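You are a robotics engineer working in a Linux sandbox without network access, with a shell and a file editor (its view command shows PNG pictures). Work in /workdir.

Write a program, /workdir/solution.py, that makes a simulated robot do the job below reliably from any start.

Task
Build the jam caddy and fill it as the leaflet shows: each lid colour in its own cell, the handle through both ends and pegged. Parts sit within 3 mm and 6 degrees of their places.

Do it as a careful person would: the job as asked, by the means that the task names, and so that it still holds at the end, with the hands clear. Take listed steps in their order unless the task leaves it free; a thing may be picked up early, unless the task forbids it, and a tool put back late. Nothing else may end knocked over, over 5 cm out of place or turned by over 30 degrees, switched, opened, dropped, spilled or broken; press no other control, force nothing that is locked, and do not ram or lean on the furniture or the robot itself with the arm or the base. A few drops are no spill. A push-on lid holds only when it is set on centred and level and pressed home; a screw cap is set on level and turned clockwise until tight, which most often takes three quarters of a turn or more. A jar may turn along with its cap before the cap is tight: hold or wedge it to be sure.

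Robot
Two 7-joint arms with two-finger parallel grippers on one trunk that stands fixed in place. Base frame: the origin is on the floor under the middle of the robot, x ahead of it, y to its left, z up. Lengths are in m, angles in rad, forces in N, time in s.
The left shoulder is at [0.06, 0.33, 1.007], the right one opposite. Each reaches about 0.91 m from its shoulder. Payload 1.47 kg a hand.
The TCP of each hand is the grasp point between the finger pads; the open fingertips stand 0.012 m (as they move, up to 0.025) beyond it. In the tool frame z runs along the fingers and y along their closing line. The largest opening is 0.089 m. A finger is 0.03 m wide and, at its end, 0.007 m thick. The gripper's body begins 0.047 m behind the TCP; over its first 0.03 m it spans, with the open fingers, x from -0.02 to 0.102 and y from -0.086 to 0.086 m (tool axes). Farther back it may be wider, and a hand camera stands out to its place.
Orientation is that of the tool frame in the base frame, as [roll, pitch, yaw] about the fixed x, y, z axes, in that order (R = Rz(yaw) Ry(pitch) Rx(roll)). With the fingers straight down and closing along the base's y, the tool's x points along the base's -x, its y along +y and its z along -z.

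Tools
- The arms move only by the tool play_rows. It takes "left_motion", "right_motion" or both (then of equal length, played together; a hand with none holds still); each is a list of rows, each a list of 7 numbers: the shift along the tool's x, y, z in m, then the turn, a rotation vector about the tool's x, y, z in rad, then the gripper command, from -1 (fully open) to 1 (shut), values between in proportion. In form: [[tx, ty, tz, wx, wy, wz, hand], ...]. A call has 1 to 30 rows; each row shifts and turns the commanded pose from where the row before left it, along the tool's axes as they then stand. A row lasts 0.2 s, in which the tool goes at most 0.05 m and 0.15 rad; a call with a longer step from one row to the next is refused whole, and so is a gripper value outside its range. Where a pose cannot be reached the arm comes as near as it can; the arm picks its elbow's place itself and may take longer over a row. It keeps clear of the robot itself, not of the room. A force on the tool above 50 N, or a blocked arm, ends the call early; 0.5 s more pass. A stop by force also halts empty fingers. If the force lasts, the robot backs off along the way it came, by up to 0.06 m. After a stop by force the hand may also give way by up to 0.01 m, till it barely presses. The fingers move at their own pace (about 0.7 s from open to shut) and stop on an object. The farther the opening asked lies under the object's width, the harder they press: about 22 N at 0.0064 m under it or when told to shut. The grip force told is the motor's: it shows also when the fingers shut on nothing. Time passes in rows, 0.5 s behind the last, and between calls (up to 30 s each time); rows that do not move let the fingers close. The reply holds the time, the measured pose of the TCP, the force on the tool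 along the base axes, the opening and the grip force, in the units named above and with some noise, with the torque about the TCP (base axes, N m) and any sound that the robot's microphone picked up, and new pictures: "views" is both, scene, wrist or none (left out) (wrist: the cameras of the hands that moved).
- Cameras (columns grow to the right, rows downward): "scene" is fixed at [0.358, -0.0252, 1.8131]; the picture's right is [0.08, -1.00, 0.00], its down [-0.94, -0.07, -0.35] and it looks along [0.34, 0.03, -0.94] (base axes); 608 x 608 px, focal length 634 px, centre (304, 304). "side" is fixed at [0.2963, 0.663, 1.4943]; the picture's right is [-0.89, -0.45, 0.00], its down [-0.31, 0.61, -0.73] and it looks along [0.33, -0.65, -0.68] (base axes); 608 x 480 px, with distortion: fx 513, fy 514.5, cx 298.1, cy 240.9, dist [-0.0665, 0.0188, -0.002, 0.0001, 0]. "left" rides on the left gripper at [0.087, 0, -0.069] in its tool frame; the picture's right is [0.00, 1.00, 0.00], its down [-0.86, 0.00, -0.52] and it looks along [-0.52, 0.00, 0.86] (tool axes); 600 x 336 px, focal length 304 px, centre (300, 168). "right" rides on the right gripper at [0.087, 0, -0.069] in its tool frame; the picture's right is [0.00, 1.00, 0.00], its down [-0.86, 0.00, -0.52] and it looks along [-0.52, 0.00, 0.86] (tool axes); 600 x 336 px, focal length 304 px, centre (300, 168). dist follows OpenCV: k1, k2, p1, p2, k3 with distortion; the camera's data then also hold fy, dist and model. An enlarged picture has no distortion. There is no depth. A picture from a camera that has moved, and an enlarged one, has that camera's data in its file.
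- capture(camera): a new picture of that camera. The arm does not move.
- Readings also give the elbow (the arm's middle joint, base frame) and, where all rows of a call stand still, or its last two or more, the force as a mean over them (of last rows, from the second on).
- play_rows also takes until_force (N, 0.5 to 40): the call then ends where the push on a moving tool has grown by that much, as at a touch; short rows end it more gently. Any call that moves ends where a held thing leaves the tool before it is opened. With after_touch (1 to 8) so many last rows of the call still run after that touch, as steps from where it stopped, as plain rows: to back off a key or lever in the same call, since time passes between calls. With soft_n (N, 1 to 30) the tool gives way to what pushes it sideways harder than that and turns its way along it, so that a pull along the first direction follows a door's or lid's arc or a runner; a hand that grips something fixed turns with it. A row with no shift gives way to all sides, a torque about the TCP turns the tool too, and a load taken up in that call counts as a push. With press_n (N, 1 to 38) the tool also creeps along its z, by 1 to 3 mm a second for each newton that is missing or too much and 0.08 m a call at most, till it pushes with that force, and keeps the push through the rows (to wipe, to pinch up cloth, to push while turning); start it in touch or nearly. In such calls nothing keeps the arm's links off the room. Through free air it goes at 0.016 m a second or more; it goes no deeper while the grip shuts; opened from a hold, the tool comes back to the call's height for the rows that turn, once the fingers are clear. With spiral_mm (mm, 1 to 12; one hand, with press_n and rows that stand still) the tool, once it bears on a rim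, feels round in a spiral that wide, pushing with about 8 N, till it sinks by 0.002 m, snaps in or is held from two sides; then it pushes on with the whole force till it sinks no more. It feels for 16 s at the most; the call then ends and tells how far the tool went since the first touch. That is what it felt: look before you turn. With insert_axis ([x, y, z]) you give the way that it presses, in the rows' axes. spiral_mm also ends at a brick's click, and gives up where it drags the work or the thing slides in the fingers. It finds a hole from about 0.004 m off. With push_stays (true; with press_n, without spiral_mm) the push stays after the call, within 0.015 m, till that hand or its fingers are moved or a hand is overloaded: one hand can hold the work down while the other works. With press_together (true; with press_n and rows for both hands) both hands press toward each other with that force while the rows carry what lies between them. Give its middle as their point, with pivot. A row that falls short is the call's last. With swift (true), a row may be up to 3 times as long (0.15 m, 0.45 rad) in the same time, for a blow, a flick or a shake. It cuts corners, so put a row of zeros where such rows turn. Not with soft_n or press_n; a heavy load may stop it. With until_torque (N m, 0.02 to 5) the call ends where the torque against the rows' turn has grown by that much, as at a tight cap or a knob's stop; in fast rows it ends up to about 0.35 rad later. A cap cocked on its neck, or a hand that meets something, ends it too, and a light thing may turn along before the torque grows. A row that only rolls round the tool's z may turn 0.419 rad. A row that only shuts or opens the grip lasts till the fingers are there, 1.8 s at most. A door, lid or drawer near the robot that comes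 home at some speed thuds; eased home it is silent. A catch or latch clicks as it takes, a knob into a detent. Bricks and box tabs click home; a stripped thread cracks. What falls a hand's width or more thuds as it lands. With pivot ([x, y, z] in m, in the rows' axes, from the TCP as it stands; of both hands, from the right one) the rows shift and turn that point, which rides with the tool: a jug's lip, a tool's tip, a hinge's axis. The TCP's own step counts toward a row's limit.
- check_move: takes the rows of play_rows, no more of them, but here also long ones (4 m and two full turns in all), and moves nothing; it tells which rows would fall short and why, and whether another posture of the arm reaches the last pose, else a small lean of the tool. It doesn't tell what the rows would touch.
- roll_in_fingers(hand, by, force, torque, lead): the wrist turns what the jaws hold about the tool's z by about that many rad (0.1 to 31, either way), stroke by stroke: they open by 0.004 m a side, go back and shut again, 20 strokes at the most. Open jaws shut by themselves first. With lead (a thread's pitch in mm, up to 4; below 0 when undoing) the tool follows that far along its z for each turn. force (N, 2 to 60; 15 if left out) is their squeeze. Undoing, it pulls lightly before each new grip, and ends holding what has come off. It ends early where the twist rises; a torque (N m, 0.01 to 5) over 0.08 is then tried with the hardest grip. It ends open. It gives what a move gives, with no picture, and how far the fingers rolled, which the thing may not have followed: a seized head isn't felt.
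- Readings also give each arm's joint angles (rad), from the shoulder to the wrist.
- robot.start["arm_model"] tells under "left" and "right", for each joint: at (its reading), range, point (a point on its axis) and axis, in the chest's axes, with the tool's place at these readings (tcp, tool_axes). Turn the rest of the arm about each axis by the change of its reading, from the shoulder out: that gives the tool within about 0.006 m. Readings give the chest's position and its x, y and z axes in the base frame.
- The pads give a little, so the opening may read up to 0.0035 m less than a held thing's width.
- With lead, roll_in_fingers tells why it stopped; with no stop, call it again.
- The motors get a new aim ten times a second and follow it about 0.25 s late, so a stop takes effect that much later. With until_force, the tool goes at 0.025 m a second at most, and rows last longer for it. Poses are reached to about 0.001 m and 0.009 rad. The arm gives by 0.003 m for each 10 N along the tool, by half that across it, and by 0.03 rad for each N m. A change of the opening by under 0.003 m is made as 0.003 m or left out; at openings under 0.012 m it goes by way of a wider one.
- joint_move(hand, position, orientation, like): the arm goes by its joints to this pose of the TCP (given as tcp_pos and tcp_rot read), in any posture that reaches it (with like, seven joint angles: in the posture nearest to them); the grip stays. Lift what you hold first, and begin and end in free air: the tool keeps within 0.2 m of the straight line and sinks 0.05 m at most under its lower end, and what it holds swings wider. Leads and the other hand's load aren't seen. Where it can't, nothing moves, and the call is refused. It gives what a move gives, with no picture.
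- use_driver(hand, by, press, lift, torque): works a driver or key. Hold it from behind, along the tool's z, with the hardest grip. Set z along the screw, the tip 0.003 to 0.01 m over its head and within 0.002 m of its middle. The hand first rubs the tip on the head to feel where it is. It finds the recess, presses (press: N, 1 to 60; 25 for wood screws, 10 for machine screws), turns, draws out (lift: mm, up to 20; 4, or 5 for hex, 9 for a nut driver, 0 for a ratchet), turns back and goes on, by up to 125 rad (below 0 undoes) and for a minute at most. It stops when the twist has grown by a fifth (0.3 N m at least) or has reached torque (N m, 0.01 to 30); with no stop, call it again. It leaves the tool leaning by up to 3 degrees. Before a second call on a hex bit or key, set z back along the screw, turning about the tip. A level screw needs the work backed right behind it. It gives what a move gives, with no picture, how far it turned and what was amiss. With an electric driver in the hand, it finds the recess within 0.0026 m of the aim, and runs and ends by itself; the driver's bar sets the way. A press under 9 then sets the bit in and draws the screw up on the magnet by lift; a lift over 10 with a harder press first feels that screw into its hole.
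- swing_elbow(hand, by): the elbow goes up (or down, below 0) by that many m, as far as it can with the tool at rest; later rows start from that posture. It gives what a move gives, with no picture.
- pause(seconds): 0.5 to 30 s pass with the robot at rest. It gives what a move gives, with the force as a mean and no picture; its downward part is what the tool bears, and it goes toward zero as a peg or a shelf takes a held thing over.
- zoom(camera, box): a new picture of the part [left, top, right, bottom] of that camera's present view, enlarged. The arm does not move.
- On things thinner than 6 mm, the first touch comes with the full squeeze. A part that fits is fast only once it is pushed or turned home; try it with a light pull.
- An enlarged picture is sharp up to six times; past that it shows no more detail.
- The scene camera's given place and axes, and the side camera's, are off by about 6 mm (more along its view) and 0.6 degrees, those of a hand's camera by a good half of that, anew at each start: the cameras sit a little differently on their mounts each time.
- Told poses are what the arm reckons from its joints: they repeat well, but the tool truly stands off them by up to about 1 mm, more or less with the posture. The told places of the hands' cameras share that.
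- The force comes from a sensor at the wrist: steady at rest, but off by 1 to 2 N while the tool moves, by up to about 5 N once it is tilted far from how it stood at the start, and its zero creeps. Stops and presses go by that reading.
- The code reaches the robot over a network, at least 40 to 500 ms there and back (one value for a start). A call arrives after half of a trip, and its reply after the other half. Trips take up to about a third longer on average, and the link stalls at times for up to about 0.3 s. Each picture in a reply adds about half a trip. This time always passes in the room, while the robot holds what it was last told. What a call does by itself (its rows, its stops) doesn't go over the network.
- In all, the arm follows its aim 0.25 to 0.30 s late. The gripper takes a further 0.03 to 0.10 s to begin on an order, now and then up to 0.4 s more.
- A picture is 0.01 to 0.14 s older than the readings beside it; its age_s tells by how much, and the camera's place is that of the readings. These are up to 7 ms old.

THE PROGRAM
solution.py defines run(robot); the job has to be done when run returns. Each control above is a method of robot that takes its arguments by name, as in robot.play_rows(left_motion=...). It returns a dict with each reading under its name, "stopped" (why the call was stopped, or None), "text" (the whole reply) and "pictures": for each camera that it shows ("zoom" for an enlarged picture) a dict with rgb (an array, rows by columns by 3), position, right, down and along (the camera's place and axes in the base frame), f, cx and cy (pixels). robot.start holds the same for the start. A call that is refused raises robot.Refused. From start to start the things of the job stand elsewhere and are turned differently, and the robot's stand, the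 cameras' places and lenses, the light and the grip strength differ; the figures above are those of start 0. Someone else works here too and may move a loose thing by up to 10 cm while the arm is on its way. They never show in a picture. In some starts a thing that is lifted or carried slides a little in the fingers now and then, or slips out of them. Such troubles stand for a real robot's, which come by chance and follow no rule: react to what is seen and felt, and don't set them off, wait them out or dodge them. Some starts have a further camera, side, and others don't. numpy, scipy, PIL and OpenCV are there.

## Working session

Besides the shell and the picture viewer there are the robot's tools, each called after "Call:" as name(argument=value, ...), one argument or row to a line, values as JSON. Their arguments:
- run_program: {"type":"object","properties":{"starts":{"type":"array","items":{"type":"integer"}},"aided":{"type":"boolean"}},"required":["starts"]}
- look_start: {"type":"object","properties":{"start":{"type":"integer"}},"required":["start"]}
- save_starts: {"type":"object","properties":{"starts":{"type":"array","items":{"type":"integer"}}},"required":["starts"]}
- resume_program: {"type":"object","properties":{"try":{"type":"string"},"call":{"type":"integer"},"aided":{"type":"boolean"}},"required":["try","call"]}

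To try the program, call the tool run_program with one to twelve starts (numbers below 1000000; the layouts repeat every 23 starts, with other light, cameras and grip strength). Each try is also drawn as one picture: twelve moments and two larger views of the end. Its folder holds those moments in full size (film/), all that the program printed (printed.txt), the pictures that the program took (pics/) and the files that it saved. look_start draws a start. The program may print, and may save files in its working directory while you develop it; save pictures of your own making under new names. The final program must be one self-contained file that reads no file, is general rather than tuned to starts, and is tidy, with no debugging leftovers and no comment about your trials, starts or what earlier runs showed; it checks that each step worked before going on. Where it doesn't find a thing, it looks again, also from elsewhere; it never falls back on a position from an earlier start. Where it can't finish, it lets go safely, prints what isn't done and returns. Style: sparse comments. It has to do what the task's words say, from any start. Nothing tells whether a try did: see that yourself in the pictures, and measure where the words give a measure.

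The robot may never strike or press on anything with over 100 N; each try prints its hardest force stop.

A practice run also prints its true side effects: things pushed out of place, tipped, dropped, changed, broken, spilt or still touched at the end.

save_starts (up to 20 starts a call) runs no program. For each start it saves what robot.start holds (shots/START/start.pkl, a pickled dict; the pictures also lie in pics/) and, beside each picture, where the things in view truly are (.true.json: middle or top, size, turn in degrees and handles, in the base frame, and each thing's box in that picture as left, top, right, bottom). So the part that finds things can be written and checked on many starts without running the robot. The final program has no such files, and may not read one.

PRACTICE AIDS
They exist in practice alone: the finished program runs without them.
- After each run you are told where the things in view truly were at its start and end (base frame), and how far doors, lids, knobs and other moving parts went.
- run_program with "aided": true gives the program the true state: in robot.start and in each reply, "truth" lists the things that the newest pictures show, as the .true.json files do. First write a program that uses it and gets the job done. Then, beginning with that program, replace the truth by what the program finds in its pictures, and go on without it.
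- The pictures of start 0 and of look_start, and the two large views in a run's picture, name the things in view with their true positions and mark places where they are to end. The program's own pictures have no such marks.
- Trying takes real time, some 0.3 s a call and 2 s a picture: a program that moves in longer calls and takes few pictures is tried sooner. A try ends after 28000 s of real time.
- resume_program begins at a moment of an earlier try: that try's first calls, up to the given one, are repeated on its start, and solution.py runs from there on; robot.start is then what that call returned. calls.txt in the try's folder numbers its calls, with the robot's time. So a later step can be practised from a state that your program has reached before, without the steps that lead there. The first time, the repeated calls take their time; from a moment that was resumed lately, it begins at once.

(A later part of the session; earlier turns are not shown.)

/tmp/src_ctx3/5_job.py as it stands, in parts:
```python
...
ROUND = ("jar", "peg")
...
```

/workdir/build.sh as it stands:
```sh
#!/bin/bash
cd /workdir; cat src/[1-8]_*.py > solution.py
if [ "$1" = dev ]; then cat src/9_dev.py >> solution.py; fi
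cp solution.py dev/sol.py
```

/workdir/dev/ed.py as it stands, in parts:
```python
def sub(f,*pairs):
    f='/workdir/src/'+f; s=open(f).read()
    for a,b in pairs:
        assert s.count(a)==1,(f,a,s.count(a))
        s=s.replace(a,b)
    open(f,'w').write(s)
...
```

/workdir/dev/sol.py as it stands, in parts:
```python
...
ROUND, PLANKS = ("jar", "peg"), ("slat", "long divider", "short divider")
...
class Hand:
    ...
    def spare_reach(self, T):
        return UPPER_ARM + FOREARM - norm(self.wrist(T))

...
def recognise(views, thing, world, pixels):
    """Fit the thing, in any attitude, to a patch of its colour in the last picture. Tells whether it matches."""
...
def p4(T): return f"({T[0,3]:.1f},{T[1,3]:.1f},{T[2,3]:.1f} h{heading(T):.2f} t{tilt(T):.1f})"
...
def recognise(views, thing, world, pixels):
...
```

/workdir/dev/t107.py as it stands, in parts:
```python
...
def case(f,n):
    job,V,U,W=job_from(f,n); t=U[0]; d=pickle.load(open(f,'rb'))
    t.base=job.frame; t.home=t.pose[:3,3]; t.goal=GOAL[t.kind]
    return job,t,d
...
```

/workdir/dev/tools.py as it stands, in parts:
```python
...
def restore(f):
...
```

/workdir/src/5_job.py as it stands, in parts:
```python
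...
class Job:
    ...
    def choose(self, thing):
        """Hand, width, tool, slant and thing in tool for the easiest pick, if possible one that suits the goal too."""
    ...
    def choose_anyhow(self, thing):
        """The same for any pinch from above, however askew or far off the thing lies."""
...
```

```bash
cd /workdir && sed -n 481,665p src/5_job.py
```

```text
        posts = [hand.within_reach(withdrawn(T, distance, slant)) for distance in range(75, 176, 20)]
        self.travel(hand, next((S for S in posts if self.clearance(hand_at(hand.opening), S) > 10), posts[-1]))
        self.behold(hand, thing)
        if thing.kind in ROUND:
            thing.pose = shift(*(thing.pose - planned)[:3, 3]) @ planned
        if apart(thing.shape, planned, thing.pose) > 20:
            return False
        rack = self.racks.pop(thing, None)
        if rack and norm((rack.pose - thing.pose)[:3, 3]) < 20:
            rack.pose = thing.pose
        T, seen = thing.pose @ inv(planned) @ T, thing.pose
        hand.grip(width + play)
        near = withdrawn(T, 35, slant)
        hand.move(near, guard=None if self.roomy(hand, near) else 6)
        if not self.glance(hand, thing, 0):
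            hand.move(hand.within_reach(withdrawn(T, 75, slant)))
            if not self.glance(hand, thing, 0):
                return False
        hand.move(T, guard=6)
        if norm((hand.pose - T)[:3, 3]) < 3.5 and hand.pinch(width, loosely):
            thing.pose = seen
            return True
        hand.move(hand.within_reach(withdrawn(hand.aim, 75, slant)), stride=15)
        return False

    def draw_frame_near(self, tolerance=13):
        """Slide the frame to the near edge of the board, where both hands reach all of it."""
        frame, goal = self.frame, shift(*apply(self.board.pose, WORKPLACE))
        for _ in range(6):
            frame.pose = frame.pose @ turn(z=180 * round(heading(frame.pose) / 180))
            if apart(frame.shape, frame.pose, goal) < tolerance:
                return
            _, hand, H = cheapest((-min(40, hand.spare_reach(frame.pose @ H)), hand, H)
                                  for lean in (20, 30, 40, 50) for hand in self.hands if not hand.load
                                  for H in [shift(0, 89.3 * hand.sign, PEAK) @ tool(180, lean)])
            self.park(self.other(hand))
            if self.approach(hand, frame, 7.9, frame.pose @ H, play=37):
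                end = shift(*goal[:2, 3], frame.pose[2, 3])
                hand.move(*(T @ inv(frame.pose) @ hand.aim for T in (shift(0.7 * (frame.pose - end)[0, 3]) @ end, end)),
                          stride=12)
                frame.pose = end
                hand.grip(30)
                hand.move(raised(hand.aim, 70))
                hand.grip(OPEN)
                self.behold(hand, frame)
        raise Trouble("the frame cannot be brought within reach")

    def take(self, thing):
        """Pick a loose thing up; one that lies awkwardly is first moved to a free spot. Returns the hand."""
        for _ in range(3):
            choice = self.choose(thing) if thing.misses < 4 else None
            hand, width, T, slant, held = choice or self.choose_anyhow(thing)
            if self.on_own_side(hand, T):
                self.watch(self.other(hand), thing)
            else:
                self.park(self.other(hand))
            if self.approach(hand, thing, width, T, 16 if choice else 12, slant, loosely=not choice):
                hand.hold(thing, held, width)
                way, start = -T[:3, 2] if slant else UP, hand.pose
                if not hand.step(25 * way, stride=8, guard=12) and (hand.pose - start)[:3, 3] @ way < 20:
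                    self.release(hand, None, slant)
                    break
                hand.move(hand.within_reach(shift(*(50 * way)) @ hand.aim), stride=20)
                thing.misses = 0
                if choice:
                    return hand
                self.set_down(hand)
                self.locate(thing)
            else:
                thing.misses += 1
                if not stands(thing.pose):
                    self.lose(thing)
                    self.locate(thing)
        self.lose(thing)
        raise Trouble(f"the fingers do not get hold of the {thing.name}")

    def hand_over(self, giver, thing, M, width, H):
        """Pass the held thing to the other hand, which takes it from a better side. Returns that hand."""
        taker, G = self.other(giver), M @ inv(thing.pose)
        self.park(taker)
        taker.grip(width + 16)
        for hand, T in ((giver, shift(y=130 * giver.sign) @ G), (taker, M @ H @ shift(z=-90))):
            for S in steps_between(hand.aim, T, 40)[2::3]:  # In stages, so that the elbow can be kept in.
                self.travel(hand, self.above(hand, S))
            self.travel(hand, T)
        try:
            giver.move(G, guard=8)
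            views = [self.rig.look(hand.side) for hand in self.hands]
            views.append(self.rig.look("scene", apply(M, thing.shape.corners)))
            seen = scan(views, thing, self.world, span(6, 1.5), span(12, 1.5), span(6, 1.5), 0, 0, 0)
            settle(views, thing, self.world, [(thing.pose, COARSE), (seen, FINE)], 6 * (2,))
            T = self.place(thing) @ H
            taker.move(T @ shift(z=-45))
            if not (taker.move(T, guard=4) and taker.pinch(width, loosely=True)):
                raise Trouble(f"the {thing.name} does not pass to the other hand")
            giver.load = None
            taker.hold(thing, inv(H), width)
            giver.grip(giver.opening + 12)
        finally:
            for hand in sorted(self.hands, key=lambda hand: hand.load is thing):
                back = hand.aim if hand.load else hand.aim @ shift(z=-70)
                hand.move(back, shift(y=90 * hand.sign) @ back, stride=15)
        self.park(giver)
        giver.grip(OPEN)
        return taker

    def fetch(self, thing):
        """Get the thing into a hand that can set it in. Returns the hand and the goal, spun to suit."""
        hand = self.rig.hands.get(thing.parent) or self.take(thing)
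        for _ in range(4):
            cost, goal, _ = self.ending(hand, thing, hand.width, inv(thing.pose))
            if cost < USELESS + 5:
                if not self.on_own_side(hand, hand.pose):
                    self.park(hand)
                self.watch(self.other(hand), thing)
                return hand, goal
            _, *meeting = self.meeting(hand, thing, inv(thing.pose), hand.opening)
            if not meeting:
                break
            hand = self.hand_over(hand, thing, *meeting)
        self.set_down(hand)
        raise Trouble(f"the {thing.name} is not the right way up")

    # ------------------------------------------------------------ setting in

    def line_up(self, hand, thing, where, way=-UP, point=(0, 0, 0)):
        """Look and correct until the held thing stands at where(), judged at that point of it."""
        for _ in range(3):
            self.inspect(hand, thing)
            off = apart(thing.shape, self.place(thing), where())
            if off > 2.5 and not hand.move(where() @ inv(thing.pose), guard=5):
                hand.step(-6 * way)
                continue
            hand.trim(where() @ inv(thing.pose), apply(thing.pose, point), way)
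            if off < 4:
                break

    def ease(self, hand, way, lead, across):
        """Feel the held thing past a rim that lies lead ahead; where it catches, try beside."""
        calm, origin, aimed = hand.feel(), hand.pose[:3, 3], hand.aim[:3, 3]
        nudges, depth, clear = iter(NUDGES), lead + 2, 0
        while clear < 2:
            arrived = hand.step(way * round(depth - (hand.aim[:3, 3] - aimed) @ way), stride=3, guard=3, rest=3)
            push = (calm - hand.force) @ way if arrived else np.inf
            if push < 0.7:
                clear, depth = clear + 1, depth + 2
                continue
            nudge = next(nudges, None)
            if nudge is None:
                return False
            back = hand.aim if push < 1.5 else shift(*(-2 * way)) @ hand.aim
            aside = (origin + nudge @ across - hand.pose[:3, 3]) * (np.abs(way) < 0.5)
            hand.move(back, shift(*aside) @ back)
            clear = -1
        return True

    def seat(self, hand, thing, goal):
        """Lower the held thing into its place.

        The long divider passes between the ends askew. A short one first straddles it beside the notch.
        """
        entry, rim = RIMS[thing.kind]
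        swing = 22 * (thing.kind == "long divider")
        beside = -4 * np.sign(goal[1, 3]) * (thing.kind == "short divider")

        def over(height, angle=0.0):
            return self.place(thing.base) @ shift(0, beside, height) @ goal @ turn(z=angle)

        def level():
            return (inv(over(0)) @ self.place(thing))[2, 3]

        self.travel(hand, self.above(hand, over(entry, swing) @ inv(thing.pose)))
        self.inspect(hand, thing)
        if thing.kind == "peg" and self.misfit(thing.base)[0] > IN_PLACE:
            raise Trouble("the handle has shifted")
        hand.move(over(110 if swing else entry + 20, swing) @ inv(thing.pose))
        hand.move(over(entry + 1, swing) @ inv(thing.pose), guard=5)
        if swing:
            self.inspect(hand, thing)
            hand.move(over(entry + 1) @ inv(thing.pose), guard=5)
        for _ in range(2):
            self.line_up(hand, thing, lambda: over(entry))
            entered = self.ease(hand, -UP, round(level() - rim), AHEAD if beside else LEVEL)
            if entered and beside:
                hand.step((0, -beside, 0), stride=2, guard=5)
```

```bash
cd /workdir && cat dev/tools.py && cat dev/t108.py && ls runs/050_start245 | head -30 && grep -v '^ ' runs/050_start245/printed.txt | grep -n -E 'TROUBLE|GAVEUP|PICK|carve|found|DROP' | cut -c1-220 | tail -20
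```

```text
import sys,pickle; sys.path.insert(0,'/workdir/dev')
from sol import *
np.set_printoptions(precision=2,suppress=True,linewidth=170)
def hands_of(st):
    out={}
    for h in ('left','right'):
        T=shift(*np.array(st[h+'_tcp_pos'])*1000); T[:3,:3]=Rotation.from_euler('xyz',st[h+'_tcp_rot']).as_matrix()
        out[h]=(T,st[h+'_width']*1000)
    return out
def load(f,mounts):
    p=pickle.load(open(f,'rb')); return View(p['cam'],p,mounts[p['cam']],hands_of(p['state']))
def overlay(v,used,world,hand=False):
    im=v.rgb.copy()
    if hand:
        for s,T in v.hand_shapes():
            for o in v.outlines(s,T): cv2.polylines(im,[o.astype(np.int32)],True,(0,255,255),1)
    for t in used:
        k,X,uv,n,sc,w=v.edges(t,world)
        if len(k)==0: continue
        off,c=v.nearest_edge(uv,n,np.maximum(.7*sc,1.5))
        for a,o,cc,s in zip(uv,off,c,sc):
            cv2.circle(im,(int(a[0]*16),int(a[1]*16)),10,(0,255,0) if abs(o/s)<max(.4,.6/s) and cc>.05 else (255,0,255),-1,cv2.LINE_AA,4)
    return im
def mosaic(ims,cols,out='/tmp/v.png'):
    h=max(i.shape[0] for i in ims); w=max(i.shape[1] for i in ims)
    ims=[cv2.copyMakeBorder(i,0,h-i.shape[0],0,w-i.shape[1],0) for i in ims]
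    while len(ims)%cols: ims.append(ims[0]*0)
    cv2.imwrite(out,np.vstack([np.hstack(ims[i:i+cols]) for i in range(0,len(ims),cols)])[...,::-1])
def restore(f):
    d=pickle.load(open(f,'rb')); mounts={}; views=[]
    for s in d['views']:
        m=mounts.setdefault(s['camera'],Mount()); m.pose=s['mount']; T=s['told']
        p=dict(rgb=cv2.imdecode(s['rgb'],1),position=T[:3,3]/1000,right=T[:3,0],down=T[:3,1],along=T[:3,2],f=s['f'],cx=s['centre'][0]+.5,cy=s['centre'][1]+.5)
        v=View(s['camera'],p,m,s['hands'],LENS(s['cream'])); v.nudge=s['nudge']; views.append(v)
    W=[Thing(k,p,c,HOLDERS[h[0]] if h else None,par) for k,p,c,par,h in d['world']]
    for t in W:
        if isinstance(t.parent,int): t.parent=W[t.parent]
    used=[W[i] for i in d.get('used',[])]
    free={(W[k] if a=='thing' else views[k] if a=='view' else mounts[k]):s for (a,k),s in d.get('free',[])}
    return views,used,W,free,d.get('reaches')
class FakeRobot:
    def __init__(s,n): s.start=pickle.load(open(f'/workdir/shots/{n}/start.pkl','rb'))
def job_from(f,start=0):
    V,U,W,free,re=restore(f); job=Job(FakeRobot(start)); job.world=W
    job.frame=[t for t in W if t.kind=='frame'][0]; job.board=W[0]
    for h,(T,o) in V[0].hands.items(): H=job.rig.hands[h]; H.pose=H.aim=T; H.opening=o
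    return job,V,U,W
from t107 import *
from multiprocessing import Pool
def show(job,hand,t,held,w0):
    c,M,w,H=job.meeting(hand,t,inv(held),w0); G=M@inv(held); tk=job.other(hand); Wp=M@H@shift(z=-90)
    P=shift(400,150*tk.sign,850)@tool(180-90*tk.sign)
    path=[job.above(tk,S) for S in steps_between(job.above(tk,P),Wp,40)]
    A=shift(y=130*hand.sign)
    g=min(min(gap(hand_at(w+16),S,hand_at(34),A@G),gap(hand_at(w+16),S,t.shape,A@M)) for S in path)
    inn=min(min(gap(hand_at(w+16),Wp,hand_at(34),shift(y=a*hand.sign)@G),gap(hand_at(w+16),Wp,t.shape,shift(y=a*hand.sign)@M)) for a in range(0,130,20))
    return f' meet {c:.1f} G h{heading(G):.0f} W h{heading(Wp):.0f} b{min(tk.wrist_bend(S) for S in path):.0f} gap {g:.0f} {inn:.0f}',tk,inv(H),w
def one(f):
    n=int(f.split('start')[1].split('/')[0]); job,t,d=case(f,n); t0=time.time()
    t.pose=rested(t,t.pose,job.board)
    c=job.choose(t); s=f'{n} {f[-7:-4]} {t.name[:5]} t{tilt(t.pose):.0f} {time.time()-t0:.0f}s was {d["side"][0]} h{heading(d["T"]):.0f} '
    if not c: return s+'anyhow'
    hand,w,T,slant,held=c; s+=f'-> {hand.side[0]} {sol.p4(T)} sp{hand.spare_reach(T):.0f}'
    for _ in range(3):
        if job.ending(hand,t,w,inv(held))[0]<14: break
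        x,hand,held,w=show(job,hand,t,held,w); s+=x
    return s
if __name__=='__main__':
  with Pool(2) as P:
    for s in P.imap(one,sorted(glob.glob(sys.argv[1]))): print(s,flush=True)
calls.txt
carve030.pkl
carve043.pkl
carve053.pkl
carve081.pkl
carve088.pkl
carve116.pkl
carve154.pkl
end.pkl
film
film.png
fit001.pkl
fit002.pkl
fit003.pkl
fit004.pkl
fit005.pkl
fit006.pkl
fit007.pkl
fit008.pkl
fit009.pkl
fit010.pkl
fit011.pkl
fit012.pkl
fit013.pkl
fit014.pkl
fit015.pkl
fit016.pkl
fit017.pkl
fit018.pkl
fit019.pkl
7:GAVEUP handle there is no way to take the handle
```

```bash
cd /workdir && cat src/3_arm.py
```

```text
# ---------------------------------------------------------------- the robot

UPPER_ARM, FOREARM, WRIST_BACK, WRIST_SIDE = 297.7, 351.2, 247.0, 76.0


class Trouble(Exception):
    """A step that could not be finished."""


def tool(yaw, lean=0.0):
    """Fingers down. At yaw 90 the camera is on the right, at 180 on the far side; leaning raises it."""
    return turn(z=yaw) @ POINT_DOWN @ turn(y=lean)


def raised(T, height):
    return shift(z=height) @ T


def withdrawn(T, distance, slant=False):
    """The tool drawn back as straight up as its pads allow, or slantwise along its fingers."""
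    way = -T[:3, 2] if slant else UP - T[2, 1] * T[:3, 1]
    return shift(*(distance * way / norm(way))) @ T


def camera_at(eye, target, yaw):
    """The tool's pose that points its camera from the eye at the target."""
    along = unit(target - eye)
    right = turn(z=yaw)[:3, 1]
    right = unit(right - along * (right @ along))
    T = shift(*eye)
    T[:3, :3] = np.c_[right, np.cross(along, right), along]
    return T @ inv(HAND_CAMERA)


def steps_between(A, B, stride):
    """Poses from A to B; the hand turns by way of yaw 180, where the wrist has room."""
    a, b = heading(A) % 360, heading(B) % 360
    RA, RB = turn(z=-a) @ shift(*-A[:3, 3]) @ A, turn(z=-b) @ shift(*-B[:3, 3]) @ B
    angle = abs(b - a) + norm(untwist(inv(RA) @ RB)[3:])
    count = max(1, int(np.ceil(max(norm(B[:3, 3] - A[:3, 3]) / stride, angle / 7.5))))
    return [shift(*(A[:3, 3] + t * (B[:3, 3] - A[:3, 3]))) @ turn(z=a + t * (b - a)) @ blend(RA, RB, t)
            for t in np.arange(1, count + 1) / count]


class Hand:
    def __init__(self, rig, side, start):
        self.rig, self.side, self.sign = rig, side, 1 if side == "left" else -1
        self.shoulder = (np.array(start["chest position"]) + start["arm_model"][side]["point"][1]) * 1000
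        self.command, self.load, self.width = -1.0, None, 0.0
        self.read(start)
        self.aim = self.pose

    def read(self, reply):
        if f"{self.side}_tcp_pos" in reply:
            self.pose = shift(*np.array(reply[f"{self.side}_tcp_pos"]) * 1000)
            self.pose[:3, :3] = Rotation.from_euler("xyz", reply[f"{self.side}_tcp_rot"]).as_matrix()
            self.opening = reply[f"{self.side}_width"] * 1000
            self.force = np.array(reply.get(f"{self.side}_mean force", reply[f"{self.side}_ft_force"]))
            self.joints = np.array(reply[f"{self.side}_joint angles"])
            self.elbow = np.array(reply[f"{self.side}_elbow"]) * 1000

    def wrist(self, T):
        """From the shoulder to the end of the forearm."""
        back = apply(T, (0, 0, -WRIST_BACK)) - self.shoulder
        return back - WRIST_SIDE * unit(back - T[:3, 2] * (back @ T[:3, 2]))

    def spare_reach(self, T):
        return UPPER_ARM + FOREARM - norm(self.wrist(T))

    def wrist_bend(self, T):
        """The angle from the forearm to the tool, with the elbow on top. Near 0 the arm flails."""
        wrist = self.wrist(T)
        length = norm(wrist)
        corner = np.arccos(np.clip((length ** 2 + FOREARM ** 2 - UPPER_ARM ** 2) / (2 * length * FOREARM), -1, 1))
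        pitch = np.arcsin(wrist[2] / length) - corner - 0.22
        return np.degrees(np.arccos(np.r_[np.cos(pitch) * unit(wrist[:2]), np.sin(pitch)] @ T[:3, 2]))

    def bearing(self, T):
        x, y, _ = apply(T, (0, 0, -WRIST_BACK)) - self.shoulder
        return np.degrees(np.arctan2(y, x))

    def wrist_turn(self, T):
        return heading(T) % 360 - 180 - self.bearing(T)

    def within_reach(self, T):
        while self.spare_reach(T) < 15:
            T = shift(*(5 * unit(self.shoulder[:2] - T[:2, 3]))) @ T
        return T

    def play(self, steps, guard=None):
        """Play rows. Tells whether they ended at a touch."""
        rows = [[*map(float, s[:3] / 1000), *map(float, np.radians(s[3:])), self.command] for s in steps]
        options = {f"{self.side}_motion": rows} | ({"until_force": guard} if guard else {})
        stopped = self.rig.call("play_rows", **options)["stopped"] or ""
        if self.load and ("left the tool" in stopped or self.opening < self.width / 2):
            self.aim, thing, self.load = self.pose, self.load, None
            raise Trouble(f"the {thing.name} has slipped from the fingers")
        if "blocked" in stopped or (stopped and not guard and "left the tool" not in stopped):
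            self.aim = self.pose
            raise Trouble(f"the {self.side} arm has met something")
        return bool(stopped)

    def move(self, *poses, stride=40.0, guard=None, rest=0):
        """Go through the poses, stopping at a push of guard newtons. Tells whether the hand got there."""
        path = [self.aim]
        for T in poses:
            path += steps_between(path[-1], T, stride)
        steps = [untwist(inv(A) @ B) for A, B in zip(path, path[1:])] + rest * [np.zeros(6)]
        stopped = any(self.play(steps[i:i + 30], guard) for i in range(0, len(steps), 30))
        passed = (blend(A, B, t) for A, B in zip(path, path[1:]) for t in np.linspace(0, 1, 41))
        aim = min(passed, key=lambda T: norm(untwist(inv(T) @ self.pose))) if stopped else path[-1]
        miss = untwist(inv(aim) @ self.pose)
        on_track = norm(miss[:3]) < 3.5 and norm(miss[3:]) < 1.5
        self.aim = aim if on_track else self.pose
        return on_track and not stopped

    def step(self, by, **options):
        return self.move(shift(*by) @ self.aim, **options)

    def trim(self, T, point, way):
        """Bring a point of the tool as near to its place, across way, as the arm's steps of a millimetre allow."""
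        for _ in range(2):
            angles = untwist(T @ inv(self.pose))[3:]
            angles[np.abs(angles) < 0.33] = 0
            swing = turn(*angles)
            off = apply(T, point) - self.pose[:3, 3] - apply(swing, self.pose[:3, :3] @ point)
            off = np.where(np.abs(off) < 0.6 + np.abs(way), 0, np.round(off))
            if not (off.any() or angles.any()):
                break
            self.move(shift(*(self.aim[:3, 3] + off)) @ swing @ shift(*-self.aim[:3, 3]) @ self.aim, guard=5)

    def feel(self):
        self.play(np.zeros((3, 6)))
        return self.force

    def grip(self, opening):
        self.command = float(np.clip(1 - 2 * opening / OPEN, -1, 1))
        self.play(np.zeros((1, 6)))

    def pinch(self, width, loosely=False):
        """Shut the fingers. Tells whether something of that width is between them; if not, they open again."""
        before = self.opening
        self.grip(0)
        least, most = (2.5, width + 6) if loosely else (max(width - 3.5, width / 2), width + 2)
        if least < self.opening < most:
            return True
        self.grip(before)
        return False

    def hold(self, thing, pose, width):
        thing.parent, thing.pose, self.load, self.width = self.side, pose, thing, min(self.opening, width)

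    def tuck(self):
        """Raise an elbow that has drifted outward."""
        outward = self.sign * unit(np.cross(UP, self.wrist(self.pose)))
        if (self.elbow - self.shoulder) @ outward > 50:
            self.rig.call("swing_elbow", hand=self.side, by=0.1)

    def repose(self, T):
        """Go to T by the joints, ending with the elbow on top."""
        turns = np.radians([-self.bearing(T), self.wrist_turn(T)]) * self.sign
        try:
            self.rig.call("joint_move", hand=self.side, position=(T[:3, 3] / 1000).tolist(),
                          orientation=Rotation.from_matrix(T[:3, :3]).as_euler("xyz").tolist(),
                          like=[float(turns[0]), 0.0, 0.0, 1.8, 0.0, 1.3, float(turns[1])])
        except Trouble:
            return False
        self.aim = self.pose
        return norm(self.pose[:3, 3] - T[:3, 3]) < 10


class Rig:
    def __init__(self, robot):
        self.robot = robot
        self.hands = {side: Hand(self, side, robot.start) for side in ("left", "right")}
        self.mounts = {camera: Mount() for camera in ("scene", "left", "right")}
        self.lenses = {camera: View(camera, robot.start["pictures"][camera], mount, {})
                       for camera, mount in self.mounts.items()}

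    def call(self, name, **arguments):
        try:
            reply = getattr(self.robot, name)(**arguments)
        except self.robot.Refused as refusal:
            raise Trouble(f"a call was refused ({refusal})") from refusal
        for hand in self.hands.values():
            hand.read(reply)
        return reply

    def look(self, camera, points=None, most=4.0):
        """A new picture, enlarged onto the points if any are given."""
        lens = self.lenses[camera]
        size = lens.size
        if points is not None:
            if camera in self.hands:
                lens.told = self.hands[camera].pose @ HAND_CAMERA
            uv = lens.project(points)[0].clip(0, lens.size)
            low, high = uv.min(0), uv.max(0)
            size = lens.size * np.clip(((high - low + 16) / lens.size).max(), 1 / most, 1)
        if size[0] < 0.9 * lens.size[0]:
            corner = ((low + high - size) / 2).clip(0, lens.size - size)
            reply = self.call("zoom", camera=camera, box=[int(round(v)) for v in (*corner, *(corner + size))])
            picture = reply["pictures"]["zoom"]
        else:
            picture = self.call("capture", camera=camera)["pictures"][camera]
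        view = View(camera, picture, lens.mount, {s: (h.pose, h.opening) for s, h in self.hands.items()}, lens)
        lens.cream = view.cream
        return view
```

```bash
cd /workdir && cat > /tmp/e.py <<'E'
import sys; sys.path.insert(0,'dev')
from ed import *
E
cat dev/ed.py; cat dev/t107.py | head -30; grep -n "PLANKS\|ROUND =" src/*.py | cut -c1-170
```

```text
def sub(f,*pairs):
    f='/workdir/src/'+f; s=open(f).read()
    for a,b in pairs:
        assert s.count(a)==1,(f,a,s.count(a))
        s=s.replace(a,b)
    open(f,'w').write(s)
def between(f,a,b,new):
    f='/workdir/src/'+f; s=open(f).read(); i=s.index(a); j=s.index(b,i); open(f,'w').write(s[:i]+new+s[j:])
from tools import *
import sol,re,glob; sol.QUIET[0]=9; sol.log=lambda *a:None
GOAL={'slat':shift(SLAT_X,0,FLOOR),'long divider':shift(z=FLOOR),'short divider':shift(0,-NOTCH_Y,FLOOR)@turn(z=90),'handle':shift(z=HOLE_Z-8)}
def case(f,n):
    job,V,U,W=job_from(f,n); t=U[0]; d=pickle.load(open(f,'rb'))
    t.base=job.frame; t.home=t.pose[:3,3]; t.goal=GOAL[t.kind]
    return job,t,d
if __name__=='__main__':
  for f in sorted(glob.glob('/workdir/runs/049_start*/pick*.pkl')):
    n=int(f.split('start')[1].split('/')[0]); job,t,d=case(f,n)
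    hand=job.rig.hands[d['side']]; held=inv(d['T'])@t.pose
    hand.opening=d['width']; hand.hold(t,held,d['width'])
    if d['width']<30 or job.ending(hand,t,hand.width,inv(held))[0]<14: continue
    m=job.meeting(hand,t)
    if not m: print(n,t.name,'none'); continue
    M,w,H=m; G=M@inv(held); tk=job.other(hand); Wp=M@H@shift(z=-90)
    P=shift(400,150*tk.sign,850)@tool(180-90*tk.sign)
    path=[job.above(tk,S) for S in steps_between(job.above(tk,P),Wp,40)]
    g=[min(min(gap(hand_at(w+16),S,hand_at(34),shift(y=a*hand.sign)@G),gap(hand_at(w+16),S,t.shape,shift(y=a*hand.sign)@M)) for S in path) for a in (0,100,170)]
    inn=min(min(gap(hand_at(w+16),Wp,hand_at(34),shift(y=a*hand.sign)@G),gap(hand_at(w+16),Wp,t.shape,shift(y=a*hand.sign)@M)) for a in range(0,170,20))
    print(n,t.name[:5],hand.side[0],'G',sol.p4(G),f'b{hand.wrist_bend(G):.0f}/{hand.wrist_bend(shift(y=170*hand.sign)@G):.0f}','W',sol.p4(Wp),f'b{tk.wrist_bend(M@H):.0f}/{tk.wrist_bend(Wp):.0f} path min b{min(tk.wrist_bend(S) for S in path):.0f} gap',np.round(g),round(inn),flush=True)
src/1_geometry.py:210:ROUND, PLANKS = ("jar", "peg"), ("slat", "long divider", "short divider")
src/4_world.py:49:    if thing.kind in PLANKS and np.ptp(apply(pose, corners)[:, 2]) < np.ptp(corners[:, 0]) + 6:
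src/5_job.py:199:        pitch, angle = (3, 15) if thing.kind == "peg" else (8, 30 if thing.kind in PLANKS else 90)
src/5_job.py:203:            centre, skew = turn(z=spin) @ shift(y=offset), 9 * (thing.kind in PLANKS and spin % 90 > 0)
src/5_job.py:905:        for T in (T for cost, T in options if thing.kind in PLANKS and cost < options[0][0] + 12):
```

```bash
cd /workdir && python3 - <<'E'
import sys; sys.path.insert(0,'dev')
from ed import *
sub('5_job.py',('(8, 30 if thing.kind in PLANKS else 90)','(8, 90 if thing.kind == "jar" else 30)'),
 ('9 * (thing.kind in PLANKS and spin % 90 > 0)','9 * (thing.kind not in ROUND and spin % 90 > 0)'))
E
./build.sh dev; cat > dev/t110.py <<'E'
from t107 import *
job,t,d=case('/workdir/runs/050_start245/carve154.pkl',245)
print(sol.p4(t.pose), t in job.world)
t0=time.time()
try:
    c=job.choose(t); print(c is not None)
    hand,w,T,sl,held=job.choose_anyhow(t); print(hand.side,w,sol.p4(T),sl,hand.spare_reach(T))
except Trouble as e: print(e)
print(time.time()-t0)
E
cd dev && python3 t110.py; cd ..; grep -E 'TROUBLE|GAVEUP|PICK|carve|found|DROP' runs/050_start245/printed.txt | cut -c1-200 | tail -8
```

```text
(777.9,-266.9,885.8 h24.92 t1.2) True
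True
right 15.998582440761203 (771.3,-252.4,915.5 h114.92 t140.0) False 36.45071986022231
1.6311125755310059
GAVEUP handle there is no way to take the handle
```

```bash
cd /workdir && ls runs/050_start245 | grep -v '^fit' | tr '\n' ' '; echo; wc -l runs/050_start245/printed.txt; cut -c1-200 runs/050_start245/printed.txt | tail -12; ls runs/050_start245/*.txt; grep -n "carve" src/9_dev.py
```

```text
calls.txt carve030.pkl carve043.pkl carve053.pkl carve081.pkl carve088.pkl carve116.pkl carve154.pkl end.pkl film film.png log.txt pick001.pkl pick002.pkl pick003.pkl pick004.pkl pick005.pkl pics printed.txt register006.pkl register007.pkl register011.pkl register015.pkl search_frame.pkl search_handle.pkl sight008.pkl sight009.pkl sight010.pkl sight031.pkl sight032.pkl sight045.pkl sight046.pkl sight055.pkl sight056.pkl sight069.pkl sight070.pkl sight090.pkl sight091.pkl sight104.pkl sight105.pkl sight118.pkl sight119.pkl sight142.pkl sight143.pkl solution.py texts.txt 
8 runs/050_start245/printed.txt
Trying again: the purple jar has slipped from the fingers.
Trying again: the red jar has slipped from the fingers.
Trying again: the green jar has slipped from the fingers.
Trying again: the handle has slipped from the fingers.
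Trying again: there is no way to take the handle.
Trying again: there is no way to take the handle.
GAVEUP handle there is no way to take the handle
The caddy is built and filled.
runs/050_start245/calls.txt
runs/050_start245/log.txt
runs/050_start245/printed.txt
runs/050_start245/texts.txt
73:    n = max(v.id for v in views); dump(f"carve{n:03d}", views, world + [thing], used=[len(world)], pixels=pixels)
77:    log(f" carve{n} {thing.name} {views[-1].camera} {len(pixels)}px -> {ok} middle {apply(thing.pose, thing.shape.middle).round()} h{heading(thing.pose):.0f} t{tilt(thing.pose):.0f}"); return ok
```

```bash
cd /workdir && grep -E 'TROUBLE|GAVEUP|PICK|carve|found|DROP' runs/050_start245/log.txt | cut -c1-200 | tail -8; ls -la runs/050_start245/pick005.pkl; sed -n 66,80p src/9_dev.py
```

```text
DROP handle (777.9,-266.9,885.8 h24.92 t1.2)
TROUBLE the handle has slipped from the fingers
 carve154 handle scene 3215px -> True middle [ 848. -258.  739.] h11 t90
   found  handle (855.4,-255.9,739.3 h11.38 t90.0)
TROUBLE there is no way to take the handle
TROUBLE there is no way to take the handle
TROUBLE there is no way to take the handle
GAVEUP handle there is no way to take the handle
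-rw-r--r-- 1 agent agent 294633 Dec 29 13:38 runs/050_start245/pick005.pkl
    if TXT: log(f" register {ok} {r[0]:.2f}/{r[1]:.0f} mount {untwist(views[0].mount.pose)} frame {p4(frame.pose)}")
    return ok
_recognise = recognise
def recognise(views, thing, world, pixels):
    key = {"red": "strawb", "orange": "apricot", "purple": "plum", "green": "goose", "blue": "blueb", "yellow": "lemon"}.get(thing.colour, thing.kind)
    T = N.get("truth") or []
    log("  truth", [(t.get("centre"), t.get("yaw"), t.get("tilt"), t.get("foot_top_z")) for t in (T.get("things", T) if isinstance(T, dict) else T) if key in t["name"]])
    n = max(v.id for v in views); dump(f"carve{n:03d}", views, world + [thing], used=[len(world)], pixels=pixels)
    QUIET[0] += 1
    try: ok = _recognise(views, thing, world, pixels)
    finally: QUIET[0] -= 1
    log(f" carve{n} {thing.name} {views[-1].camera} {len(pixels)}px -> {ok} middle {apply(thing.pose, thing.shape.middle).round()} h{heading(thing.pose):.0f} t{tilt(thing.pose):.0f}"); return ok
def traced(name):
    f = getattr(Job, name)
    def g(self, *a, **k):
```

```bash
cd /workdir && cat > dev/t110.py <<'E'
from t107 import *
job,t,d=case('/workdir/runs/050_start245/carve154.pkl',245)
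print(recognise(restore('/workdir/runs/050_start245/carve154.pkl')[0],t,[w for w in job.world if w is not t],d['pixels']), sol.p4(t.pose))
t0=time.time()
try:
    c=job.choose(t); print(c is not None)
    hand,w,T,sl,held=job.choose_anyhow(t); print(hand.side,w,sol.p4(T),sl,hand.spare_reach(T))
except Trouble as e: print(e)
print(time.time()-t0)
E
cd dev && python3 t110.py
```

```text
Traceback (most recent call last):
  File "/workdir/dev/t110.py", line 3, in <module>
    print(recognise(restore('/workdir/runs/050_start245/carve154.pkl')[0],t,[w for w in job.world if w is not t],d['pixels']), sol.p4(t.pose))
          ~~~~~~~~~^^^^^^^^^^^^^^^^^^^^^^^^^^^^^^^^^^^^^^^^^^^^^^^^^^^^^^^^^^^^^^^^^^^^^^^^^^^^^^^^^^^^^^^^^^^^^^^^^^^^^^^^^^
  File "/workdir/dev/sol.py", line 2137, in recognise
    n = max(v.id for v in views); dump(f"carve{n:03d}", views, world + [thing], used=[len(world)], pixels=pixels)
  File "/workdir/dev/sol.py", line 2137, in <genexpr>
    n = max(v.id for v in views); dump(f"carve{n:03d}", views, world + [thing], used=[len(world)], pixels=pixels)
            ^^^^
AttributeError: 'View' object has no attribute 'id'
```

```bash
cd /workdir/dev && sed -i 's/print(recognise(/print(sol._recognise(/' t110.py && python3 t110.py
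```

```text
True (855.4,-255.9,739.3 h11.38 t90.0)
False
right 30.901981562343387 (846.0,-290.4,765.0 h131.38 t155.2) False 28.803741941198382
9.670579433441162
```

```bash
cd /workdir && mv dev/drops.json dev/drops.050.json; ./build.sh && awk 'length>120{print FILENAME": "FNR}' solution.py; python3 -m pyflakes solution.py 2>&1 | head; cat src/1_geometry.py
```

```text
python3.13: No module named pyflakes
"""Build the jam caddy and fill it as its leaflet shows. Lengths in mm, angles in degrees."""
import itertools
from contextlib import suppress
from functools import cached_property, lru_cache

import cv2
import numpy as np
from scipy.spatial import ConvexHull
from scipy.spatial.transform import Rotation

# ---------------------------------------------------------------- poses (4 x 4)

norm = np.linalg.norm
inv = np.linalg.inv
UP = np.array([0.0, 0.0, 1.0])


def unit(v):
    return v / max(norm(v), 1e-9)


def span(reach, step):
    return np.arange(-(reach // step), reach // step + 1) * step


def twist(v):
    """Pose from a shift and a rotation vector, or poses from rows of them."""
    v = np.array(v, float)
    T = np.tile(np.eye(4), v.shape[:-1] + (1, 1))
    T[..., :3, :3] = Rotation.from_rotvec(v[..., 3:], degrees=True).as_matrix()
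    T[..., :3, 3] = v[..., :3]
    return T


def untwist(T):
    return np.r_[T[:3, 3], Rotation.from_matrix(T[:3, :3]).as_rotvec(degrees=True)]


def shift(x=0.0, y=0.0, z=0.0):
    T = np.eye(4)
    T[:3, 3] = x, y, z
    return T


def turn(x=0.0, y=0.0, z=0.0):
    return twist([0, 0, 0, x, y, z])


def about(point, T):
    return shift(*point) @ T @ shift(*-np.asarray(point))


def apply(T, points):
    origin = T[:3, 3] if T.ndim == 2 else T[:, None, :3, 3]
    return np.asarray(points, float) @ T[..., :3, :3].swapaxes(-1, -2) + origin


def heading(T):
    """Turn of a thing's long (y) axis about the vertical."""
    return np.degrees(np.arctan2(-T[0, 1], T[1, 1]))


def tilt(T):
    return np.degrees(np.arccos(np.clip(T[2, 2], -1, 1)))


def wrap(angle, period=360.0):
    return (angle + period / 2) % period - period / 2


def blend(A, B, t):
    d = untwist(inv(A) @ B)
    return A @ twist(d * t)


# ---------------------------------------------------------------- shapes

def box(x0, x1, y0, y1, z0, z1):
    return np.array(list(itertools.product((x0, x1), (y0, y1), (z0, z1))), float)


def prism(outline, y0, y1):
    return np.array([(x, y, z) for x, z in outline for y in (y0, y1)], float)


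def lathe(*profile, sides=32):
    a = np.arange(sides) * 2 * np.pi / sides
    return np.vstack([np.c_[r * np.cos(a), r * np.sin(a), np.full(sides, z)] for r, z in profile])


class Shape:
    """A union of convex solids, with sample points along its edges."""

    def __init__(self, solids, step=2.0, rings=()):
        hulls = [ConvexHull(s) for s in solids]
        self.solids = [s[h.vertices] for s, h in zip(solids, hulls)]
        self.planes = [np.unique(h.equations.round(5), axis=0) for h in hulls]
        self.balls = [(s.mean(0), norm(s - s.mean(0), axis=1).max()) for s in self.solids]
        self.corners = np.vstack(self.solids)
        self.middle = (self.corners.min(0) + self.corners.max(0)) / 2
        self.radius = norm(self.corners - self.middle, axis=1).max()
        core = self.middle + np.random.default_rng(0).uniform(-0.45, 0.45, (300, 3)) * np.ptp(self.corners, axis=0)
        self.core = core[self.distance(core) < 0][:150]
        rows = []
        for h in hulls:
            for i, j in ((i, j) for i, near in enumerate(h.neighbors) for j in near if j > i):
                n1, n2 = h.equations[i, :3], h.equations[j, :3]
                if n1 @ n2 < 0.9999:
                    a, b = h.points[np.intersect1d(h.simplices[i], h.simplices[j])]
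                    length = norm(b - a)
                    count = max(1, int(length / step))
                    for t in (np.arange(count) + 0.5) / count:
                        rows.append([*(a + t * (b - a)), *((b - a) / length), *n1, *n2,
                                     n1 @ n2 < 0.6, min(1.0, length / step)])
        rows = np.array(rows)
        P, N1, N2 = rows[:, :3], rows[:, 6:9], rows[:, 9:12]
        self.skin = np.vstack([P, self.corners])
        buried = (self.distance(P + 0.4 * N1 - 0.1 * N2) < 0) | (self.distance(P + 0.4 * N2 - 0.1 * N1) < 0)
        rows = [rows[~buried]]
        for centre, radius, up in rings:
            c, s = np.cos(np.arange(20) * np.pi / 10), np.sin(np.arange(20) * np.pi / 10)
            rows.append(np.c_[centre + radius * np.c_[c, s, 0 * c], -s, c, 0 * c,
                              np.tile([0, 0, up, 0, 0, up, 1, 1.5], (20, 1))])
        rows = np.vstack(rows)
        self.points, self.tangents, self.n1, self.n2 = (rows[:, k:k + 3] for k in (0, 3, 6, 9))
        self.sharp, self.weight = rows[:, 12] > 0, rows[:, 13]

    def distance(self, points):
        """A lower bound of each point's distance; below 0 inside."""
        return np.min([(points @ p[:, :3].T + p[:, 3]).max(1) for p in self.planes], axis=0)

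    def hides(self, points, eye, margin):
        hidden = np.zeros(len(points), bool)
        rays = eye - points
        length2 = (rays ** 2).sum(1)
        for planes, (centre, radius) in zip(self.planes, self.balls):
            if (planes[:, :3] @ eye + planes[:, 3]).max() < 8:
                continue
            t = np.clip(((centre - points) * rays).sum(1) / length2, 0, 1)
            k = np.flatnonzero((norm(points + t[:, None] * rays - centre, axis=1) < radius + 4) & ~hidden)
            if len(k):
                a = points[k] @ planes[:, :3].T + planes[:, 3] - margin
                b = rays[k] @ planes[:, :3].T
                t = -a / np.where(np.abs(b) < 1e-9, 1e-9, b)
                hidden[k] = np.where(b < 0, t, 0).max(1).clip(0) < np.where(b >= 0, t, 1).min(1).clip(None, 1)
        return hidden


def gap(shape_a, pose_a, shape_b, pose_b):
    """Clearance between two placed shapes, up to 30."""
    best = 30.0
    for a, b, T in ((shape_a, shape_b, inv(pose_b) @ pose_a), (shape_b, shape_a, inv(pose_a) @ pose_b)):
        if norm(apply(T, a.middle) - b.middle) > a.radius + b.radius + best:
            break
        P = apply(T, a.skin)
        P = P[((P > b.corners.min(0) - best) & (P < b.corners.max(0) + best)).all(1)]
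        if len(P):
            best = min(best, b.distance(P).min())
    return best


def apart(shape, A, B):
    return norm(apply(A, shape.corners) - apply(B, shape.corners), axis=1).max()


# The caddy's axes: x across it (away from the robot), y along it, z up from its underside.
BOARD_Z, BOARD_THICK, BOARD_HALF = 731.0, 9.0, np.array([260, 470])
FLOOR, WALL, PEAK = 8.0, 46.0, 127.8
GABLE_IN, GABLE_OUT = 85.4, 93.3
SLAT_X, NOTCH_Y, CELL_X, CELL_Y = 59.15, 27.85, 30.8, 55.65
NOTCH_Z, HOLE_Z, PEG_Y = 17.0, 108.7, 102.0
PLANK_H, JAR_H, PEG_SHAFT, PEG_H = 34.0, 58.0, 22.0, 40.0
BOTH = (1, -1)


def frame_solids():
    solids = [box(-70.4, 70.4, -GABLE_OUT, GABLE_OUT, 0, FLOOR)]
    for s in BOTH:
        inner, outer, rib = s * GABLE_IN, s * GABLE_OUT, s * 80.5
        solids += [box(-70.2, 70.2, inner, outer, FLOOR, WALL),
                   prism([(-52.3, WALL), (52.3, WALL), (22, 99.9), (-22, 99.9)], inner, outer),
                   prism([(-22, 117.5), (22, 117.5), (15, PEAK), (-15, PEAK)], inner, outer)]
        for t in BOTH:
            solids += [box(t * 63.3, t * 70.2, rib, inner, FLOOR, WALL),
                       box(t * 6.5, t * 55.0, rib, inner, FLOOR, WALL),
                       box(t * 8.6, t * 22, inner, outer, 99.9, 117.5)]
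    return solids


def rails(inner, half_length):
    return Shape([box(s * inner, s * (inner + 6.8), -half_length, half_length, 0, 12) for s in BOTH])


SHAPES = {
    "board": Shape([box(-1, 1, -1, 1, -1, 0) * (*BOARD_HALF, BOARD_THICK)], step=40),
    "frame": Shape(frame_solids()),
    "slat": Shape([np.vstack([box(-3.4, 3.4, -83.7, 83.7, 1, 33), box(-2.4, 2.4, -84.7, 84.7, 1, 33),
                              box(-2.4, 2.4, -83.7, 83.7, 0, PLANK_H)])]),
    "long divider": Shape([box(-5.9, 5.9, -84.7, 84.7, 0, 16.7), box(-5.9, 5.9, -24.2, 24.2, 16.7, PLANK_H)]
                          + [box(-5.9, 5.9, s * 31.5, s * 84.7, 16.7, PLANK_H) for s in BOTH]),
    "short divider": Shape([box(-2.9, 2.9, -54.5, 54.5, 17.3, PLANK_H)]
                           + [box(-2.9, 2.9, s * 6.6, s * 54.5, 0, 17.3) for s in BOTH]),
    "jar": Shape([lathe((21, 0), (23, 2), (23, 43), (21, 45)), lathe((23, 45), (23, 57.3), (22.3, JAR_H))]),
    "handle": Shape([np.vstack([box(-8, 8, -116.7, 116.7, 2.1, 13.9), box(-5.9, 5.9, -116.7, 116.7, 0, 16),
                                box(-5.7, 5.7, -119, 119, 3.5, 12.5), box(-4.5, 4.5, -119, 119, 2.3, 13.7)])],
                    rings=[((0, s * PEG_Y, z), 3.3, up) for s in BOTH for z, up in ((16, 1), (0, -1))]),
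    "peg": Shape([lathe((2, 0), (3, 2), (3, PEG_SHAFT), sides=16),
                  lathe((6.8, PEG_SHAFT), (6.8, PEG_H - 1.3), (5.5, PEG_H), sides=24)], step=1.0),
}
ROUND, PLANKS = ("jar", "peg"), ("slat", "long divider", "short divider")
# What bears a round thing's colour: the lid, the head.
MARKS = {"jar": Shape(SHAPES["jar"].solids[1:]), "peg": Shape(SHAPES["peg"].solids[1:])}
HOLDERS = {
    "slat": rails(4.4, 50), "long divider": rails(6.9, 50), "short divider": rails(3.9, 40),
    "handle": Shape([box(-15, 15, s * 66, s * 77, -10, 0) for s in BOTH]),
    "peg": Shape([lathe((10.5, -1), (10.5, 20))]),
}
# The standing leaflet and the wall on the right, in the board's axes.
SURROUNDINGS = Shape([prism([(75, 0), (220, 275), (230, 0)], -215, 215), box(-500, 300, -560, -520, 0, 700)], step=40)


def height_over(board, points, margin):
    """How high the points are over the board, widened by the margin, or over the table beside it."""
    beside = (np.abs(apply(inv(board.pose), points)[:, :2]) > BOARD_HALF + margin).any(1)
    return points[:, 2] - BOARD_Z + BOARD_THICK * beside


# ---------------------------------------------------------------- the hand

OPEN = 89.0
POINT_DOWN = turn(y=180)
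HAND_CAMERA = shift(87, 0, -69) @ turn(y=-31.21) @ turn(z=90)


def tip_reach(opening):
    """How far the fingertips stand beyond the TCP."""
    return np.sqrt(58 ** 2 - (opening / 2 - 7) ** 2) - 33.1


@lru_cache(maxsize=None)
def hand_shape(opening):
    y, z = opening / 2, tip_reach(opening)
    corner_y, corner_z = np.interp(opening, (0, 46, OPEN), (55, 73, 87)), np.interp(opening, (0, OPEN), (-36, -62))
    solids = [np.vstack([box(-21, 21, -48, 48, -47, -48), box(-29, 29, -50, 50, -90, -91),
                         box(-38, 38, -44, 44, -145, -146)]),
              lathe((46, -146), (50, -290), sides=8),
              box(-56, -28, -17, 17, -120, -79),
              prism([(95, -63), (111, -86), (88, -98), (74, -75)], -14, 14),
              prism([(33, -126), (33, -112), (80, -82), (87, -92)], -6, 6)]
    for s in BOTH:
        knuckle = box(-1, 1, s * (y + 3), s * (y + 18), z - 52, z - 37)
        solids += [box(-15.5, 15.5, s * y, s * (y + 6.5), z - 38, z),
                   box(-8.5, 8.5, s * (y + 5), s * (y + 12.5), z - 40, z - 7),
                   np.vstack([knuckle * (13, 1, 1), box(-13, 13, s * 12, s * 28, -60, -55)]),
                   np.vstack([knuckle * (8, 1, 1),
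                              box(-8, 8, s * (corner_y - 10), s * corner_y, corner_z - 8, corner_z + 3),
                              box(-8, 8, s * 44, s * 50, corner_z - 25, corner_z - 20)])]
    return Shape(solids, step=4.0)


def hand_at(opening):
    return hand_shape(int(round(np.clip(opening, 0, OPEN))))


class Thing:
    """pose is in the axes of parent (the robot if None, a hand's name, another thing); goal in those of base."""

    def __init__(self, kind, pose, colour=None, shape=None, parent=None):
        self.kind, self.pose, self.colour, self.parent = kind, pose, colour, parent
        self.shape = shape or SHAPES[kind]
        self.name = f"{colour} jar" if kind == "jar" else kind
        self.base = self.goal = self.home = None
        self.misses = 0
```

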